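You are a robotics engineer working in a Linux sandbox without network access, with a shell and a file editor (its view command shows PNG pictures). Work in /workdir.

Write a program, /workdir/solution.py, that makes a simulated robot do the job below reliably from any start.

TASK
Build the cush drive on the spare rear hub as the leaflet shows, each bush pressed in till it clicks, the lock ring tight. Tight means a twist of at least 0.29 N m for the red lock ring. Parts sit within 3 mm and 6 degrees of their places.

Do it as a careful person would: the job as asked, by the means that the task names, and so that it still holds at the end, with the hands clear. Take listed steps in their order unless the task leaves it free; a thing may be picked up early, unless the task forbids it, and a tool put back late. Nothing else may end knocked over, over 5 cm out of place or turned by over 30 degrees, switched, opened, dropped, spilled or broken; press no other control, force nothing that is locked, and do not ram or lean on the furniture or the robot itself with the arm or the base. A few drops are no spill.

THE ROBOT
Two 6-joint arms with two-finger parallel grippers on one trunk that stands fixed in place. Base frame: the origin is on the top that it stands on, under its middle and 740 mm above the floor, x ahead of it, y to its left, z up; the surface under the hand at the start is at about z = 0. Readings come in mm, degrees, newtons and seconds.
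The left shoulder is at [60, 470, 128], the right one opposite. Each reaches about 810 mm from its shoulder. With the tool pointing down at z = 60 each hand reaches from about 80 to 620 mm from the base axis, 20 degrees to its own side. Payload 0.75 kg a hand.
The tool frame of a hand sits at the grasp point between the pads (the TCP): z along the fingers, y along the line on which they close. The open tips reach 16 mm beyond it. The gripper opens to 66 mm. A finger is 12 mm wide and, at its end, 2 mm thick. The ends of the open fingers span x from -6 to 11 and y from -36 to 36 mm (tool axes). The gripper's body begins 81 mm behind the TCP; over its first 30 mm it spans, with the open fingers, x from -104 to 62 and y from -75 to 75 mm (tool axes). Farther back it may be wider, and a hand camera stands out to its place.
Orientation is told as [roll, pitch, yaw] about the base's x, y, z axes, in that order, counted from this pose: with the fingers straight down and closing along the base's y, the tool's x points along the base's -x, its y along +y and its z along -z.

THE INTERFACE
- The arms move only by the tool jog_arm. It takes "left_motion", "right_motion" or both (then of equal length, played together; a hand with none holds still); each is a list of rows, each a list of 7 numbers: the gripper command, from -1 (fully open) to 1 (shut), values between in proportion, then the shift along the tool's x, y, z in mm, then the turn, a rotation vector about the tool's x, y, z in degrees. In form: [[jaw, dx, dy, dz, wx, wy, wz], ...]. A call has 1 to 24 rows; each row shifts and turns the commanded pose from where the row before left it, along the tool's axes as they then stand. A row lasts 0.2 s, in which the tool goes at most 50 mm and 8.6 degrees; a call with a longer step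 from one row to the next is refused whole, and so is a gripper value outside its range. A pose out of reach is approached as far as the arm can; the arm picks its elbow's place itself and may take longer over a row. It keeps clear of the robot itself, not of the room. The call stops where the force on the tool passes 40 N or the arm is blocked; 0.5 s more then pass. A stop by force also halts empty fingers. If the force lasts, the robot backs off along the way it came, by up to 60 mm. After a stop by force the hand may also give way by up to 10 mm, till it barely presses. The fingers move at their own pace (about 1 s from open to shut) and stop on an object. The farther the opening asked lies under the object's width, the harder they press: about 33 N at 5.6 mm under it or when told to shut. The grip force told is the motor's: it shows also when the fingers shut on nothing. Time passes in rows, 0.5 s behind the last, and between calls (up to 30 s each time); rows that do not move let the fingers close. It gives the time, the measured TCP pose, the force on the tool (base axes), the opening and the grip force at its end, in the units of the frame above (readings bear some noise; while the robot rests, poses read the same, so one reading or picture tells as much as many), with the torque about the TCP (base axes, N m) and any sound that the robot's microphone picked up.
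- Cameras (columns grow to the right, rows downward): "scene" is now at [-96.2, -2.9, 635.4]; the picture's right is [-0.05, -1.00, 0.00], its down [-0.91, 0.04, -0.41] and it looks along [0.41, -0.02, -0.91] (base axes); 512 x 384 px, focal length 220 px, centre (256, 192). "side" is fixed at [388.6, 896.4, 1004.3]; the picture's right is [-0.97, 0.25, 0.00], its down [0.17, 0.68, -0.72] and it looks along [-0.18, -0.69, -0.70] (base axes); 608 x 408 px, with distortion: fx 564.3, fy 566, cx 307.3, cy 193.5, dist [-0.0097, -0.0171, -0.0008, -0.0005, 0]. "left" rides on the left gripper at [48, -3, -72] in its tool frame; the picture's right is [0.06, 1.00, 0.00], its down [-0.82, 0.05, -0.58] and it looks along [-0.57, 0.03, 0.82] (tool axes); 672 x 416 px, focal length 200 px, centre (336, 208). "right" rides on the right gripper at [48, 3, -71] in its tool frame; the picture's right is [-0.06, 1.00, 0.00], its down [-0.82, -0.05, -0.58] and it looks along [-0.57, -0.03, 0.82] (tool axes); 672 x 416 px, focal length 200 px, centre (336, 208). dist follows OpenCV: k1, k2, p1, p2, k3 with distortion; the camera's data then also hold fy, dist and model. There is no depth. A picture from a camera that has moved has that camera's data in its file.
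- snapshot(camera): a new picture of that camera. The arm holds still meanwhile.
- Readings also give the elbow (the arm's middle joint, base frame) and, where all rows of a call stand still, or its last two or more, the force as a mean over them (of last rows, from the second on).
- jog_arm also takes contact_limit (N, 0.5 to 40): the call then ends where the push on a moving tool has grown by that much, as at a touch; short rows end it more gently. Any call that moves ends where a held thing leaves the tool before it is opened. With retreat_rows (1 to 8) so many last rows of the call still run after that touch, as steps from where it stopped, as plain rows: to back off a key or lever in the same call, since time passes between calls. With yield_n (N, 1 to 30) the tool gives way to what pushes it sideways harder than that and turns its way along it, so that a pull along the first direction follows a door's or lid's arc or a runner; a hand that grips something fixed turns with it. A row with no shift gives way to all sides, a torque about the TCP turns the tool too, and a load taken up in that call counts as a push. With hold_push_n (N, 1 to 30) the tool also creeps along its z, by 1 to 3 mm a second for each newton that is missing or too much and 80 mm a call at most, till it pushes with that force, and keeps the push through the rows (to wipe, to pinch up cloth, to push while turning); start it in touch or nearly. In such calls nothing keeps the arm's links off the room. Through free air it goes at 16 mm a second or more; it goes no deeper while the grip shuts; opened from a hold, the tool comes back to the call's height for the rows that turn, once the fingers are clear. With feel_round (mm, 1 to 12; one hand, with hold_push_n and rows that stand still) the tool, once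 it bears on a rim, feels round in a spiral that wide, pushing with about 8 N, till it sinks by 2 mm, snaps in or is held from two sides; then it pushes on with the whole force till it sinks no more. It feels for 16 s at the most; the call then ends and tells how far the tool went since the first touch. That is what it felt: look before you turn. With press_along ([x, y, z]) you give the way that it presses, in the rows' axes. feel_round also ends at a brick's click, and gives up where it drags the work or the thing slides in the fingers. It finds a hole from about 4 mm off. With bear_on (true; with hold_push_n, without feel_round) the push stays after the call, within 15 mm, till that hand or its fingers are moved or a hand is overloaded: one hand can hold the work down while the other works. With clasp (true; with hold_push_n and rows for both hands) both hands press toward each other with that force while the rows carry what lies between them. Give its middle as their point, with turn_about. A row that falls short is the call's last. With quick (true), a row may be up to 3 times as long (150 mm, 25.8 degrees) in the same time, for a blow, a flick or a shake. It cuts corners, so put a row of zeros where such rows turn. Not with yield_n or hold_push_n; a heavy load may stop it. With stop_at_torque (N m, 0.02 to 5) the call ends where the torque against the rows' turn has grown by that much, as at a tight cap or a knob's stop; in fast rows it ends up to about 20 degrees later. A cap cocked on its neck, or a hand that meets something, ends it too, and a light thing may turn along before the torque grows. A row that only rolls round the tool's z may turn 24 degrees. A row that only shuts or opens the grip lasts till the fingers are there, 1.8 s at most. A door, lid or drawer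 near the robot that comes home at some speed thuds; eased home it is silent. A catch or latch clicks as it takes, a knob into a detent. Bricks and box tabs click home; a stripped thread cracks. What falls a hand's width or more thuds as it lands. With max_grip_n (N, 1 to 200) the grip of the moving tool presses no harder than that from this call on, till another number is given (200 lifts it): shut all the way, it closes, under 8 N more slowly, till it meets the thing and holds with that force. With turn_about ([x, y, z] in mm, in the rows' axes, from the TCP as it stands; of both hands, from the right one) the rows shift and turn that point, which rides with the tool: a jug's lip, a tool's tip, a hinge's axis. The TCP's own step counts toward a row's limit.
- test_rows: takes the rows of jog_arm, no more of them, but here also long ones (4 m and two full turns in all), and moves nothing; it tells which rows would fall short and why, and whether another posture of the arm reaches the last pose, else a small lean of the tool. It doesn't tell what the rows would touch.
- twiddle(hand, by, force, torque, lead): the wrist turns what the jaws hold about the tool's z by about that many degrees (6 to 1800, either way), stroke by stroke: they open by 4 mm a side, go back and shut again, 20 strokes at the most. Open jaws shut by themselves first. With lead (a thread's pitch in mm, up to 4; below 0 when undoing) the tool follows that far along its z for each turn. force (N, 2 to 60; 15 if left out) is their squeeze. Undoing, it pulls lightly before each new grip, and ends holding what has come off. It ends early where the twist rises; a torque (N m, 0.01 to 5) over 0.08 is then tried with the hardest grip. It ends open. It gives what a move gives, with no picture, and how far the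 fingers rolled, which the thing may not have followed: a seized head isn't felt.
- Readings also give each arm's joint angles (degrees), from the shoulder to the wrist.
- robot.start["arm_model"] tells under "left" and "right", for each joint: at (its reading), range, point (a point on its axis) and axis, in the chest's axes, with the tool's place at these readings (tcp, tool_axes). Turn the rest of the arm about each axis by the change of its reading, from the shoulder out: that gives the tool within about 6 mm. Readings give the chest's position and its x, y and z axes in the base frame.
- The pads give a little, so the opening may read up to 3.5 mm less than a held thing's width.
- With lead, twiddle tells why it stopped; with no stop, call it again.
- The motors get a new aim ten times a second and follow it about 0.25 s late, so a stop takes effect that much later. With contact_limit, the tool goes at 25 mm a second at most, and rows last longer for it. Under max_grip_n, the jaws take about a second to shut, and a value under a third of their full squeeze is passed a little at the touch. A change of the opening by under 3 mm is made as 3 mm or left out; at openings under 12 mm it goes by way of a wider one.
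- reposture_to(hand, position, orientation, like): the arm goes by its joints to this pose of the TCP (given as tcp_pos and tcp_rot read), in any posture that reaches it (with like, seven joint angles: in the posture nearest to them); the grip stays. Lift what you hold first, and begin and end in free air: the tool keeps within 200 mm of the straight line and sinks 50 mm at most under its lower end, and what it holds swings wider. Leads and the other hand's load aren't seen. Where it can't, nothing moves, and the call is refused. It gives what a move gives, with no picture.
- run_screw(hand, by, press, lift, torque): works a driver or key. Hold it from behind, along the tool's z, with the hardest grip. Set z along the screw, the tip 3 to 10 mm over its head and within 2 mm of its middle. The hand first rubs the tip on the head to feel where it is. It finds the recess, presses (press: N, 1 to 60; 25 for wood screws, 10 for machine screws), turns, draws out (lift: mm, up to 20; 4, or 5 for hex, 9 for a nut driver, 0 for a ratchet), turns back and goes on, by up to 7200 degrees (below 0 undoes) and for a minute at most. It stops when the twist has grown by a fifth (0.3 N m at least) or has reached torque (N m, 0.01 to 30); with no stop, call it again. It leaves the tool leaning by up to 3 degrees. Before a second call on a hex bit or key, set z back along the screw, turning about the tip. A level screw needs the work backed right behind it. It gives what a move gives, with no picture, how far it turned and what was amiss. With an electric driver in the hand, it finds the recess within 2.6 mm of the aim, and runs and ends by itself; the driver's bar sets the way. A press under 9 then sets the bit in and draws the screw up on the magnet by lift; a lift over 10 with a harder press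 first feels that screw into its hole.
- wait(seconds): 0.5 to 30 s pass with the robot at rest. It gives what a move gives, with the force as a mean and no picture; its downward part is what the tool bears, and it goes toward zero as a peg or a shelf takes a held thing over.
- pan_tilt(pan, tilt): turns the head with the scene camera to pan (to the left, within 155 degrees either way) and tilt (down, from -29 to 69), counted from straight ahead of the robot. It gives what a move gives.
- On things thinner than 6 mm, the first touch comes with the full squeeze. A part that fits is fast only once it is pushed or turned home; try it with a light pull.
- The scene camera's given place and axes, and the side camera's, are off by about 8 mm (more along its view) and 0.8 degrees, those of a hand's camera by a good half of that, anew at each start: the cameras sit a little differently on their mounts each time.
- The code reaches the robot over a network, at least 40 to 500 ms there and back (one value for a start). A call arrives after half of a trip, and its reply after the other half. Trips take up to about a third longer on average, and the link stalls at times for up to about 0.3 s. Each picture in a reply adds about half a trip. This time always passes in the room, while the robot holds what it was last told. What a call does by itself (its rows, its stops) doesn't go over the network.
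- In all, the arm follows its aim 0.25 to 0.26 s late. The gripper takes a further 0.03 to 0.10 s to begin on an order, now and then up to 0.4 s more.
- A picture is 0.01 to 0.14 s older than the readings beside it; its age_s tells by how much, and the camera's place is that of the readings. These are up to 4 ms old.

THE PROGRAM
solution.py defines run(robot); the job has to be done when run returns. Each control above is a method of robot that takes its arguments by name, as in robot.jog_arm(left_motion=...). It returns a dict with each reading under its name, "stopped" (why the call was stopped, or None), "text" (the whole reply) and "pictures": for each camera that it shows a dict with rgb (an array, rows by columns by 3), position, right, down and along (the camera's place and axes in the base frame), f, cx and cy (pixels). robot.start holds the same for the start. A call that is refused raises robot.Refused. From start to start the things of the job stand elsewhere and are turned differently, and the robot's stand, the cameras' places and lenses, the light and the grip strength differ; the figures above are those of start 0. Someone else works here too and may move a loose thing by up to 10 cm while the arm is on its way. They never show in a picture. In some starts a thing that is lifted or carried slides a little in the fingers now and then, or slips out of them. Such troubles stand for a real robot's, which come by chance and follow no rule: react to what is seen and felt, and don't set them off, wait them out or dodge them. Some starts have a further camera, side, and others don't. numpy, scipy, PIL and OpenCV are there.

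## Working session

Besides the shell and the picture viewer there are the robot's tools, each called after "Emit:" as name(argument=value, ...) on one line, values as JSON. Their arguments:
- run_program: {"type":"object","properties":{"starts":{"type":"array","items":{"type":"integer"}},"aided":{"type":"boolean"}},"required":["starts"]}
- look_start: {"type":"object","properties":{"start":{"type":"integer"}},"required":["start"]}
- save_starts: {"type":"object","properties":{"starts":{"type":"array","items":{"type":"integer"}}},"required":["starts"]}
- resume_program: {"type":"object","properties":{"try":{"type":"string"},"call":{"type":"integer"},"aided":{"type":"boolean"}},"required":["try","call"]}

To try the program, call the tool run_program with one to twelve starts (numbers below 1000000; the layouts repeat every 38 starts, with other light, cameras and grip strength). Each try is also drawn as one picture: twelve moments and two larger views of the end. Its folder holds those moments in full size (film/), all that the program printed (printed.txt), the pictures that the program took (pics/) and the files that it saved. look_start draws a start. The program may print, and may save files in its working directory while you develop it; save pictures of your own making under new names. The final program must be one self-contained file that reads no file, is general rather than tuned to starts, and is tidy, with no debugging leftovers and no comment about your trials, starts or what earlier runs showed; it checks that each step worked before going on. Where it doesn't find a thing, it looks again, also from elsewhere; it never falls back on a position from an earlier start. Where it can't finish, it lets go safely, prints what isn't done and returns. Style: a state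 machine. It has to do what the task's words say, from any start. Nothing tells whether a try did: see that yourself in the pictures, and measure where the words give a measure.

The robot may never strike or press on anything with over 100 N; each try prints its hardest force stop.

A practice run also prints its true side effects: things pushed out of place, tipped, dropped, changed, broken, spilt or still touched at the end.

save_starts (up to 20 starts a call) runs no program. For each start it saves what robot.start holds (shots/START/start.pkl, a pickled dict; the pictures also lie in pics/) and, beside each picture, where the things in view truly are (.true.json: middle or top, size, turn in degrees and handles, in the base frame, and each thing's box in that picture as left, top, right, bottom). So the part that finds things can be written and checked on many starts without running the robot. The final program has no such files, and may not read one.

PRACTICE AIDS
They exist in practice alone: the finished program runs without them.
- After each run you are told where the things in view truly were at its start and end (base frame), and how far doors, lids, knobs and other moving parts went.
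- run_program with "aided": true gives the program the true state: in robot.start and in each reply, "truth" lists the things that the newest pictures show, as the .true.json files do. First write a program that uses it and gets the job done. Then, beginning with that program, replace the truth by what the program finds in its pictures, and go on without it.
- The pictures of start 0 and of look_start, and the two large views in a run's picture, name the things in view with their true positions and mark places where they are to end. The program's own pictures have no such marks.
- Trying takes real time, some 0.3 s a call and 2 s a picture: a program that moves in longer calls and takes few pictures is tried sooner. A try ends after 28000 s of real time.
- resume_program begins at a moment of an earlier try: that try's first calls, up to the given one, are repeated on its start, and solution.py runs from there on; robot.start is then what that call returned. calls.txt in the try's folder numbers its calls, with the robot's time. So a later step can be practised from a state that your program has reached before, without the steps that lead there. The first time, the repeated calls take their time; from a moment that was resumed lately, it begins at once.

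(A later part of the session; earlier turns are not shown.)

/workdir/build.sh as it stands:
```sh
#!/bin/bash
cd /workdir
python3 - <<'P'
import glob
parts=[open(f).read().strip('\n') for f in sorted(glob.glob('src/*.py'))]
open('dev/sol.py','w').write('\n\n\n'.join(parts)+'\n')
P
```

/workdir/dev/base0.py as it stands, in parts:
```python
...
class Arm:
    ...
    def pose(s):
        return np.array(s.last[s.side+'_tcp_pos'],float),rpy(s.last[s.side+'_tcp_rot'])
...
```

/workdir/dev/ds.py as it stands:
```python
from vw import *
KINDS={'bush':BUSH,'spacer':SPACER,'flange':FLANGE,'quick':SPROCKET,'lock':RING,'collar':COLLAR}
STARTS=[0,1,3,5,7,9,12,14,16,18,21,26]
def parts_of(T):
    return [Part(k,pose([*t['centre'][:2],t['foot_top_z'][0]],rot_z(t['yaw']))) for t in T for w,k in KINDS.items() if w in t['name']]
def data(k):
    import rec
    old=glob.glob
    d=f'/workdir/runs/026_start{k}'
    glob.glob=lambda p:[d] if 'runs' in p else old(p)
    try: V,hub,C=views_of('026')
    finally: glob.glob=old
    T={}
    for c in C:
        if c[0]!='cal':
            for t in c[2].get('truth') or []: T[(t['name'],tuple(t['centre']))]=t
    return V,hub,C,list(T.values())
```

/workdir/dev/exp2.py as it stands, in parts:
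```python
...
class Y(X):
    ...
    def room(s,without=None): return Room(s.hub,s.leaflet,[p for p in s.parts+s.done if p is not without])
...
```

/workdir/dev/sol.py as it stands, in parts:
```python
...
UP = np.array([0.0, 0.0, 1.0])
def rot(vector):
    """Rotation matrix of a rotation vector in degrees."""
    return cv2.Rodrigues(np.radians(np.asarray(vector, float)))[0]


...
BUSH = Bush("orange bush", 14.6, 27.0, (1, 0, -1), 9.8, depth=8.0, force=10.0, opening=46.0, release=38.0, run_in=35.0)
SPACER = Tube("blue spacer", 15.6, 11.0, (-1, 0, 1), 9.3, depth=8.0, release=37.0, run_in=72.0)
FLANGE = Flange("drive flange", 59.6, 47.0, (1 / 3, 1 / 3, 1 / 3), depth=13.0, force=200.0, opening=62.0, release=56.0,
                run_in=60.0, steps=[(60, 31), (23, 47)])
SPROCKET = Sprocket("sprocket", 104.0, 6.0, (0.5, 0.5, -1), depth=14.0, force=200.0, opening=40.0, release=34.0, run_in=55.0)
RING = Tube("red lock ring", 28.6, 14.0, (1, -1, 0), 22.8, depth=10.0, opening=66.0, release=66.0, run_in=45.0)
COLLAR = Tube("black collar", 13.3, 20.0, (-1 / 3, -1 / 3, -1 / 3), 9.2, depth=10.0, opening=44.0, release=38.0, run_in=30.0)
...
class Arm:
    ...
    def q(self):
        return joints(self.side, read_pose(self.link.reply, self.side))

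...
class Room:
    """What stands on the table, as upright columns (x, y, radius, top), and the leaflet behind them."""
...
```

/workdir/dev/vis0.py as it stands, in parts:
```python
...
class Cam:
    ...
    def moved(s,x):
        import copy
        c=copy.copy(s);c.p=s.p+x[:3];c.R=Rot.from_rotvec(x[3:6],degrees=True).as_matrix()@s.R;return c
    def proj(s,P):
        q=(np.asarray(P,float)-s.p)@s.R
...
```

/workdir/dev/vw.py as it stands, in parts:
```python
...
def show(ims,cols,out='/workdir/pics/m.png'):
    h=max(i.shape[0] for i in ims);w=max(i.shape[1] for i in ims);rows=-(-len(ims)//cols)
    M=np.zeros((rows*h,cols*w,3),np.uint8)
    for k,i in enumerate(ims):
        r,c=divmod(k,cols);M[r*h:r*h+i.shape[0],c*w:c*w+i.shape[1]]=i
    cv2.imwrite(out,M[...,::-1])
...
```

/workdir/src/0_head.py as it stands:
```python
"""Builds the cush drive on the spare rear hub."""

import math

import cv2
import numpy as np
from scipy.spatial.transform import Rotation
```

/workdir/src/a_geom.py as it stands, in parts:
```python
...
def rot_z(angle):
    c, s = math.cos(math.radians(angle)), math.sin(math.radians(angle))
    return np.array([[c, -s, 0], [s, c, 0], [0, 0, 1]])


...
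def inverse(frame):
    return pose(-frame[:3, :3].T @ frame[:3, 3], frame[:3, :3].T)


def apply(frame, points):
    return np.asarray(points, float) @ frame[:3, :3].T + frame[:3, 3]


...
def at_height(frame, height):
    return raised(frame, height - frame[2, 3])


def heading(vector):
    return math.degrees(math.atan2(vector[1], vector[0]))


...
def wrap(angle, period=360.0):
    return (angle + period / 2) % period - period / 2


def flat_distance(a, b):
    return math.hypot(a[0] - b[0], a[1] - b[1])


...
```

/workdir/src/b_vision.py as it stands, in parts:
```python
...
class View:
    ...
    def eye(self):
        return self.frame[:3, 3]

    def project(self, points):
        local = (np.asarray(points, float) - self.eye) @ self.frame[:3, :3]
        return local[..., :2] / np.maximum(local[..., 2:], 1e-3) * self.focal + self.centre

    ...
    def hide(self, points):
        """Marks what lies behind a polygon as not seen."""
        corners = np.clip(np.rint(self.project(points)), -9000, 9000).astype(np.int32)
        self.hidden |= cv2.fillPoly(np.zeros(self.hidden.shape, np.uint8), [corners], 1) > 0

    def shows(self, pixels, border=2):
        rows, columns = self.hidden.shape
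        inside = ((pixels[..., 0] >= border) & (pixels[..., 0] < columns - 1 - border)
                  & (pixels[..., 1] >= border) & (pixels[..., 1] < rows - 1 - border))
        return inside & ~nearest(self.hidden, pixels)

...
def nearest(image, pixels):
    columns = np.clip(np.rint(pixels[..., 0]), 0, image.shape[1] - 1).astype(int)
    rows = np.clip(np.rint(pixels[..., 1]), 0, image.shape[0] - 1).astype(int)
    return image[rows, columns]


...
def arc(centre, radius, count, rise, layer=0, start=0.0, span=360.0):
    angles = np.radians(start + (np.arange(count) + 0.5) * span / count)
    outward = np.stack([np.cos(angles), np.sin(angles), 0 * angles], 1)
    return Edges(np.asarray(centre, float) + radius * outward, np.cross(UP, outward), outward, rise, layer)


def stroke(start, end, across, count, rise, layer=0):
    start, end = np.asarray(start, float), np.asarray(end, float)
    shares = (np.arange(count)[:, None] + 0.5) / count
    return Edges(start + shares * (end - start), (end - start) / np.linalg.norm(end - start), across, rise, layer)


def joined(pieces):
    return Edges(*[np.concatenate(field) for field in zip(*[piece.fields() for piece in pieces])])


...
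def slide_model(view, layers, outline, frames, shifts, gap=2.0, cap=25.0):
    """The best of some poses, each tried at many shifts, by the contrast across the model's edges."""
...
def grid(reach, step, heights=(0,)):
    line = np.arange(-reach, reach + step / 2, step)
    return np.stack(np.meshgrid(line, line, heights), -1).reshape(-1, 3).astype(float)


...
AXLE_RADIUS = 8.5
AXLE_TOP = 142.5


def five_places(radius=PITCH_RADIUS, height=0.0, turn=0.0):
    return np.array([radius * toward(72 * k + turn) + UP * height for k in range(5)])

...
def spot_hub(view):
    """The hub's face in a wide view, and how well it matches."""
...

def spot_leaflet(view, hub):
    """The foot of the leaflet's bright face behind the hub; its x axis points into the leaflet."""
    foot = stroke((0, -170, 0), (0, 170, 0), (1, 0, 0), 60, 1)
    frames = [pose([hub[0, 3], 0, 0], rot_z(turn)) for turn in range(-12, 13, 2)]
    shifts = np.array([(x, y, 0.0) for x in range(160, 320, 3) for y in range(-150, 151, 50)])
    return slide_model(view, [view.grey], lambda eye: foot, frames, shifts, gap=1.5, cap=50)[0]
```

View /workdir/pics/m.png

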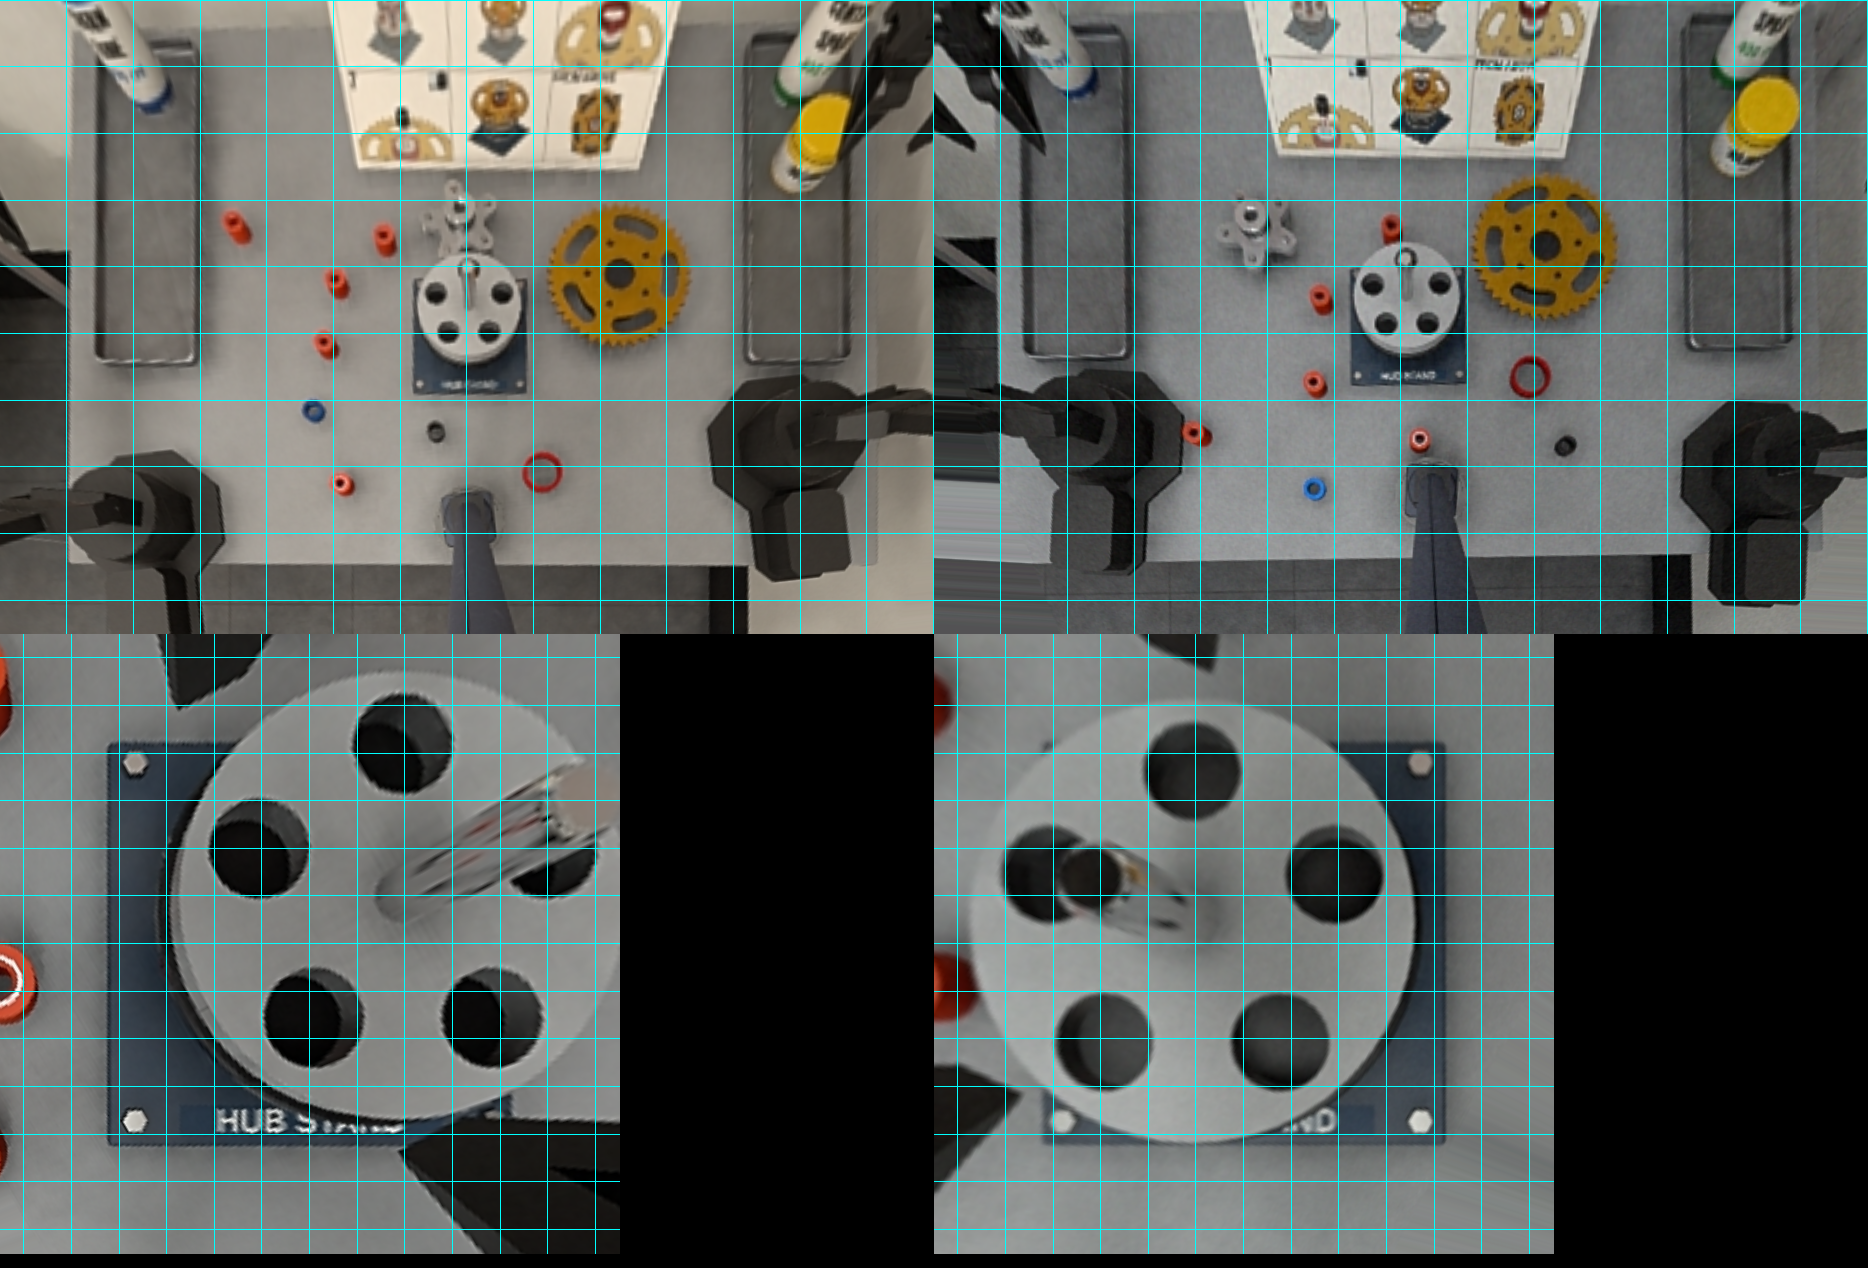

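```bash
cd /workdir && export OMP_NUM_THREADS=1 && cp -r src src_old && python3 - <<'E'
import re
p='src/0_head.py';s=open(p).read().replace('import math\n','import copy\nimport math\n');open(p,'w').write(s)
p='src/b_vision.py';s=open(p).read()
s=s.replace('''        self.hidden |= cv2.fillPoly(np.zeros(self.hidden.shape, np.uint8), [corners], 1) > 0
''','''        self.hidden = self.hidden | (cv2.fillPoly(np.zeros(self.hidden.shape, np.uint8), [corners], 1) > 0)

    def hide_solid(self, points):
        """Marks what lies behind the convex hull of some points as not seen."""
        points = points[(points - self.eye) @ self.frame[:3, 2] > 5]
        if len(points) > 2:
            self.hide(points[cv2.convexHull(self.project(points).astype(np.float32), returnPoints=False).ravel()])
''')
s=s.replace('''def stroke(start''','''def rims(centre, radius, heights, count=16):
    """Points on circles round an upright axis, one circle for each height."""
    return np.array([arc((*centre[:2], height), radius, count, 0).points for height in heights])


def stroke(start''')
s=s[:s.index('def spot_leaflet')]+'''def aim_at_hub(view, hub):
    """Turns a wide view's camera so that the hub, if it shows empty, lies where it is known to be."""
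    seen, match = spot_hub(view)
    if match < HUB_MATCH or flat_distance(seen[:3, 3], hub[:3, 3]) > 40:
        return np.eye(3)
    rays = [(frame[:3, 3] - view.eye) @ view.frame[:3, :3] for frame in (seen, hub)]
    return rot(np.degrees(np.cross(*rays) / np.linalg.norm(rays[0]) / np.linalg.norm(rays[1])))


def spot_leaflet(view, hub):
    """The middle of the foot of the leaflet's bright face; its x axis points into the leaflet."""
    half, up = LEAFLET_HALF_WIDTH, np.array([LEAFLET_SLOPE, 0, 1]) * 60
    foot = joined([stroke((0, -half, 0), (0, half, 0), (1, 0, 0), 70, 1)]
                  + [stroke((0, y, 0), up + (0, y, 0), (0, -y / half, 0), 8, 1) for y in (-half, half)])
    frames = [at_height(hub, 0) @ pose(rotation=rot_z(turn)) for turn in range(-12, 13, 2)]
    shifts = np.array([(x, y, 0.0) for x in range(160, 320, 3) for y in range(-180, 181, 6)])
    return slide_model(view, [view.grey], lambda eye: foot, frames, shifts, gap=1.5, cap=50)[0]
'''
s=s.replace('AXLE_TOP = 142.5\n','AXLE_TOP = 142.5\nHUB_MATCH = 0.6\nLEAFLET_HALF_WIDTH = 210.0\nLEAFLET_SLOPE = 0.3\n')
open(p,'w').write(s)
E
cat > src/e_survey.py <<'E'
# ---------------------------------------------------------------- finding the loose parts

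def ramp(values, low, high):
    return np.clip((values - low) / (high - low), 0, 1)


class Sighting:
    """The loose parts that one picture shows on the bench."""

    def __init__(self, view, room, reach):
        self.view = copy.copy(view)
        for solid in room.solids():
            self.view.hide_solid(solid)
        places = room.places(3.0)
        places = places[np.hypot(*(places - view.eye).T[:2]) < reach]
        self.places = places[view.shows(view.project(places + 10 * UP), -30) | True]
        pixels = view.project(self.places)
        pixels = pixels[self.view.shows(pixels)]
        table = np.median(nearest(view.colour, pixels), axis=0) if len(pixels) else np.full(3, 128.0)
        self.hue, self.saturation, self.value = cv2.split(cv2.cvtColor(np.float32(view.colour / table), cv2.COLOR_RGB2HSV))

    def likeness(self, kind):
        if kind.hues is None:
            return ramp(self.value, *kind.dark) * ramp(self.saturation * self.value, 0.2, 0.1)
        low, high = kind.hues
        off = np.abs(wrap(self.hue - (low + high) / 2)) - (high - low) / 2
        return ramp(off, 3, 0) * ramp(self.saturation, 0.15, 0.4) * ramp(self.value, 0.12, 0.25)

    def scores(self, kind, likeness, places):
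        view = self.view
        inner = view.project(places[:, None] + kind.core)
        outer = view.project(places[:, None, None] + kind.halo)
        shown, clear = view.shows(inner), view.shows(outer).all(axis=1)
        filled = (nearest(likeness, inner) * shown).sum(axis=1) / np.maximum(shown.sum(axis=1), 0.6 * shown.shape[1])
        spilt = (nearest(likeness, outer).min(axis=1) * clear).sum(axis=1) / np.maximum(clear.sum(axis=1), 1)
        return filled - spilt, shown.mean(axis=1)
E
./build.sh; cat > dev/t34.py <<'E'
from ds import *
import time,collections
def solids(hub,leaflet):
    B=at_height(hub,0)
    out=[rims(c,c[2]+4,np.linspace(0,c[3],2+int(c[3]/40))).reshape(-1,3) for c in Room(hub,leaflet,[]).columns]
    out.append(apply(B,grid(89,89/3,(0,7))))
    out.append(apply(leaflet,[(x+.4*z,y,z) for x in(-5,100) for z in np.arange(0,281,40) for y in np.linspace(-220,220,9)]))
    return out
class R:
    def __init__(s,hub,leaflet): s.hub,s.leaflet=hub,leaflet
    def solids(s): return solids(s.hub,s.leaflet)
    def places(s,step):
        x,y=np.meshgrid(np.arange(-335,340,step),np.arange(-440,440,step));p=np.stack([x.ravel(),y.ravel(),0*x.ravel()],1)
        p=p[np.abs(p[:,:2]).max(1)>90]
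        return apply(at_height(s.hub,0),p)
for K,h in ((BUSH,(4,24)),(RING,(-14,5)),(SPACER,(195,235)),(SPROCKET,(34,56)),(COLLAR,None),(FLANGE,None)):
    K.hues=h;K.foot=20 if K is SPROCKET else 0
    if K.period is None:
        K.core=rims((0,0),(K.radius+K.bore)/2,[K.height*.4,K.height-1],12).reshape(-1,3);K.halo=rims((0,0),K.radius+7,[0,K.height],12)
COLLAR.dark=(.72,.5);FLANGE.dark=(.95,.7)
SPROCKET.core=np.r_[rims((0,0),94,[6],24)[0],rims((0,0),32,[6],8)[0]];SPROCKET.halo=np.concatenate([rims((0,0),112,[6],24),rims((0,0),12,[6],8)],1)
FLANGE.core=rims((0,0),4,[46],6)[0];FLANGE.halo=rims((0,0),15,[46],12)
stat=collections.defaultdict(lambda:([],[]))
if __name__=='__main__':
  for k in STARTS:
    V,hub,C,T=data(k);P=parts_of(T);sv=V[max(V)];sv.frame=sv.frame@pose(rotation=aim_at_hub(sv,hub));lf=spot_leaflet(sv,hub);room=R(hub,lf)
    print(k,'leaflet',[(np.round(apply(inverse(lf),t['centre'])[:2]),round(t['yaw']+90-heading(lf[:,0]))) for t in T if 'leaf' in t['name']])
    for n,v in V.items():
        S=Sighting(v,room,2000 if v.side=='scene' else 300)
        for K in (SPROCKET,RING,BUSH,SPACER,FLANGE,COLLAR):
            L=S.likeness(K);pl=S.places+UP*K.foot
            px=v.project(pl[:,None]+K.core[::5]);pl=pl[(nearest(L,px)*S.view.shows(px)).mean(1)>.2]
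            for it in range(7):
                if not len(pl): break
                sc,sh=S.scores(K,L,pl);i=sc.argmax()
                if sc[i]<.25: break
                p=pl[i];score=sc[i]
                if K is FLANGE:
                    f,score=slide_model(S.view,[S.value*100],K.outline,[pose(p,rot_z(t)) for t in range(0,72,6)],grid(4,2),gap=1.5,cap=15);p=f[:3,3];score/=15
                d=min([flat_distance(p,q.place) for q in P if q.kind is K])
                stat[K.name,v.side=='scene'][int(d>15)].append((round(float(score),2),round(d),k,n,round(float(sh[i]),1)))
                pl=pl[np.hypot(*(pl-p).T[:2])>(K.radius*1.6 if K is not FLANGE else 12)]
                if score>.45 and (d<=15 or K is not FLANGE):
                    for r,top in K.steps: S.view.hide_solid(rims(p,r+2,[p[2],p[2]+top]).reshape(-1,3))
  for key,(good,bad) in sorted(stat.items()):
    g=np.array(good);print(key,len(g),'score',np.percentile(g[:,0],[0,10,50]),'err',np.percentile(g[:,1],[50,100]),'\n    BAD',len(bad),sorted(bad)[::-1][:6])
E
time python3 dev/t34.py
```

```text
0 leaflet [(array([100.,  -2.]), -1)]
1 leaflet [(array([91., -7.]), -1)]
3 leaflet [(array([98.,  1.]), -1)]
5 leaflet [(array([ 85., -21.]), -1)]
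7 leaflet [(array([94., -1.]), 0)]
9 leaflet [(array([80.,  2.]), 0)]
12 leaflet [(array([90.,  2.]), -1)]
14 leaflet [(array([96., -8.]), -2)]
16 leaflet [(array([96., -1.]), 0)]
18 leaflet [(array([90.,  0.]), 1)]
21 leaflet [(array([95., -7.]), -1)]
26 leaflet [(array([91., -3.]), 0)]
('black collar', False) 50 score [0.42 0.76 1.  ] err [ 6. 13.] 
    BAD 303 [(0.89, 336, 12, 26, 0.7), (0.85, 216, 7, 31, 1.0), (0.8, 324, 1, 14, 0.5), (0.78, 553, 16, 26, 1.0), (0.78, 311, 12, 14, 1.0), (0.77, 385, 0, 10, 1.0)]
('black collar', True) 9 score [0.9  0.96 1.  ] err [2. 7.] 
    BAD 75 [(0.8, 736, 16, 55, 1.0), (0.79, 733, 16, 55, 1.0), (0.77, 751, 16, 55, 1.0), (0.76, 676, 12, 55, 0.5), (0.74, 761, 16, 55, 0.8), (0.74, 748, 16, 55, 0.9)]
('blue spacer', False) 52 score [0.27 0.84 1.  ] err [ 4.5 11. ] 
    BAD 16 [(0.9, 547, 7, 43, 0.5), (0.9, 508, 7, 43, 0.5), (0.76, 379, 21, 43, 0.5), (0.59, 456, 12, 43, 0.4), (0.59, 421, 7, 43, 0.8), (0.56, 541, 12, 43, 0.3)]
('blue spacer', True) 8 score [1. 1. 1.] err [3.5 9. ] 
    BAD 1 [(1.0, 17, 5, 55, 1.0)]
('drive flange', False) 43 score [0.36 0.53 0.81] err [5. 7.] 
    BAD 939 [(0.41, 37, 21, 31, 1.0), (0.39, 32, 12, 31, 1.0), (0.37, 74, 16, 31, 1.0), (0.37, 33, 16, 26, 1.0), (0.37, 29, 14, 31, 1.0), (0.36, 394, 14, 6, 1.0)]
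('drive flange', True) 7 score [0.3  0.31 0.54] err [ 8. 14.] 
    BAD 77 [(0.84, 18, 9, 55, 1.0), (0.44, 666, 21, 55, 1.0), (0.4, 670, 14, 55, 1.0), (0.34, 46, 9, 55, 1.0), (0.3, 716, 3, 55, 1.0), (0.25, 226, 5, 55, 1.0)]
('orange bush', False) 363 score [0.27 0.69 0.97] err [ 4. 14.] 
    BAD 40 [(0.97, 16, 1, 18, 0.6), (0.83, 17, 3, 18, 0.5), (0.63, 15, 3, 18, 0.4), (0.6, 24, 3, 10, 1.0), (0.59, 21, 7, 26, 0.5), (0.55, 27, 14, 47, 1.0)]
('orange bush', True) 22 score [0.44 0.84 1.  ] err [ 4. 12.] 
    BAD 0 []
('red lock ring', False) 74 score [0.31 0.69 1.  ] err [ 3.5 14. ] 
    BAD 82 [(0.49, 198, 21, 43, 0.7), (0.48, 432, 14, 14, 0.6), (0.47, 452, 12, 26, 0.5), (0.46, 297, 7, 31, 0.6), (0.45, 552, 14, 26, 0.8), (0.41, 320, 21, 14, 0.4)]
('red lock ring', True) 6 score [0.83 0.83 1.  ] err [3. 5.] 
    BAD 2 [(0.31, 509, 21, 55, 0.5), (0.31, 279, 7, 55, 0.5)]
('sprocket', False) 82 score [0.42 0.57 0.94] err [ 6. 15.] 
    BAD 13 [(0.5, 16, 9, 6, 0.9), (0.38, 77, 3, 22, 0.6), (0.36, 123, 14, 6, 0.7), (0.32, 62, 14, 10, 0.4), (0.31, 123, 18, 39, 0.6), (0.31, 123, 16, 6, 0.5)]
('sprocket', True) 9 score [0.47 0.51 1.  ] err [ 5. 10.] 
    BAD 4 [(0.42, 314, 21, 55, 0.6), (0.33, 330, 0, 55, 0.8), (0.26, 249, 3, 55, 1.0), (0.25, 329, 7, 55, 0.9)]
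real	0m35.946s
user	0m34.958s
sys	0m0.445s
```

```bash
cd /workdir && export OMP_NUM_THREADS=1 && cat > dev/t35.py <<'E'
from t34 import *
ims=[]
for k,n in ((16,55),(5,55),(9,55),(12,26),(7,31),(7,43),(1,14),(0,10),(14,14)):
    V,hub,C,T=data(k);sv=V[max(V)];sv.frame=sv.frame@pose(rotation=aim_at_hub(sv,hub));lf=spot_leaflet(sv,hub);room=R(hub,lf)
    v=V[n];S=Sighting(v,room,2000 if v.side=='scene' else 300);im=v.rgb.copy();h=S.view.hidden;im[h]=im[h]//2+np.uint8([60,0,60])
    for K,col in((COLLAR,(0,255,0)),(SPACER,(0,255,255))):
        L=S.likeness(K);pl=S.places;px=v.project(pl[:,None]+K.core[::5]);pl=pl[(nearest(L,px)*S.view.shows(px)).mean(1)>.2]
        if len(pl):
            sc,sh=S.scores(K,L,pl)
            for p in pl[sc>.6]: cv2.circle(im,tuple(int(x) for x in v.project(p)),1,col,-1)
    ims.append(im if v.side=='scene' else cv2.rotate(im,cv2.ROTATE_180))
show(ims,3)
E
python3 dev/t35.py
```

```text
(no output)
```

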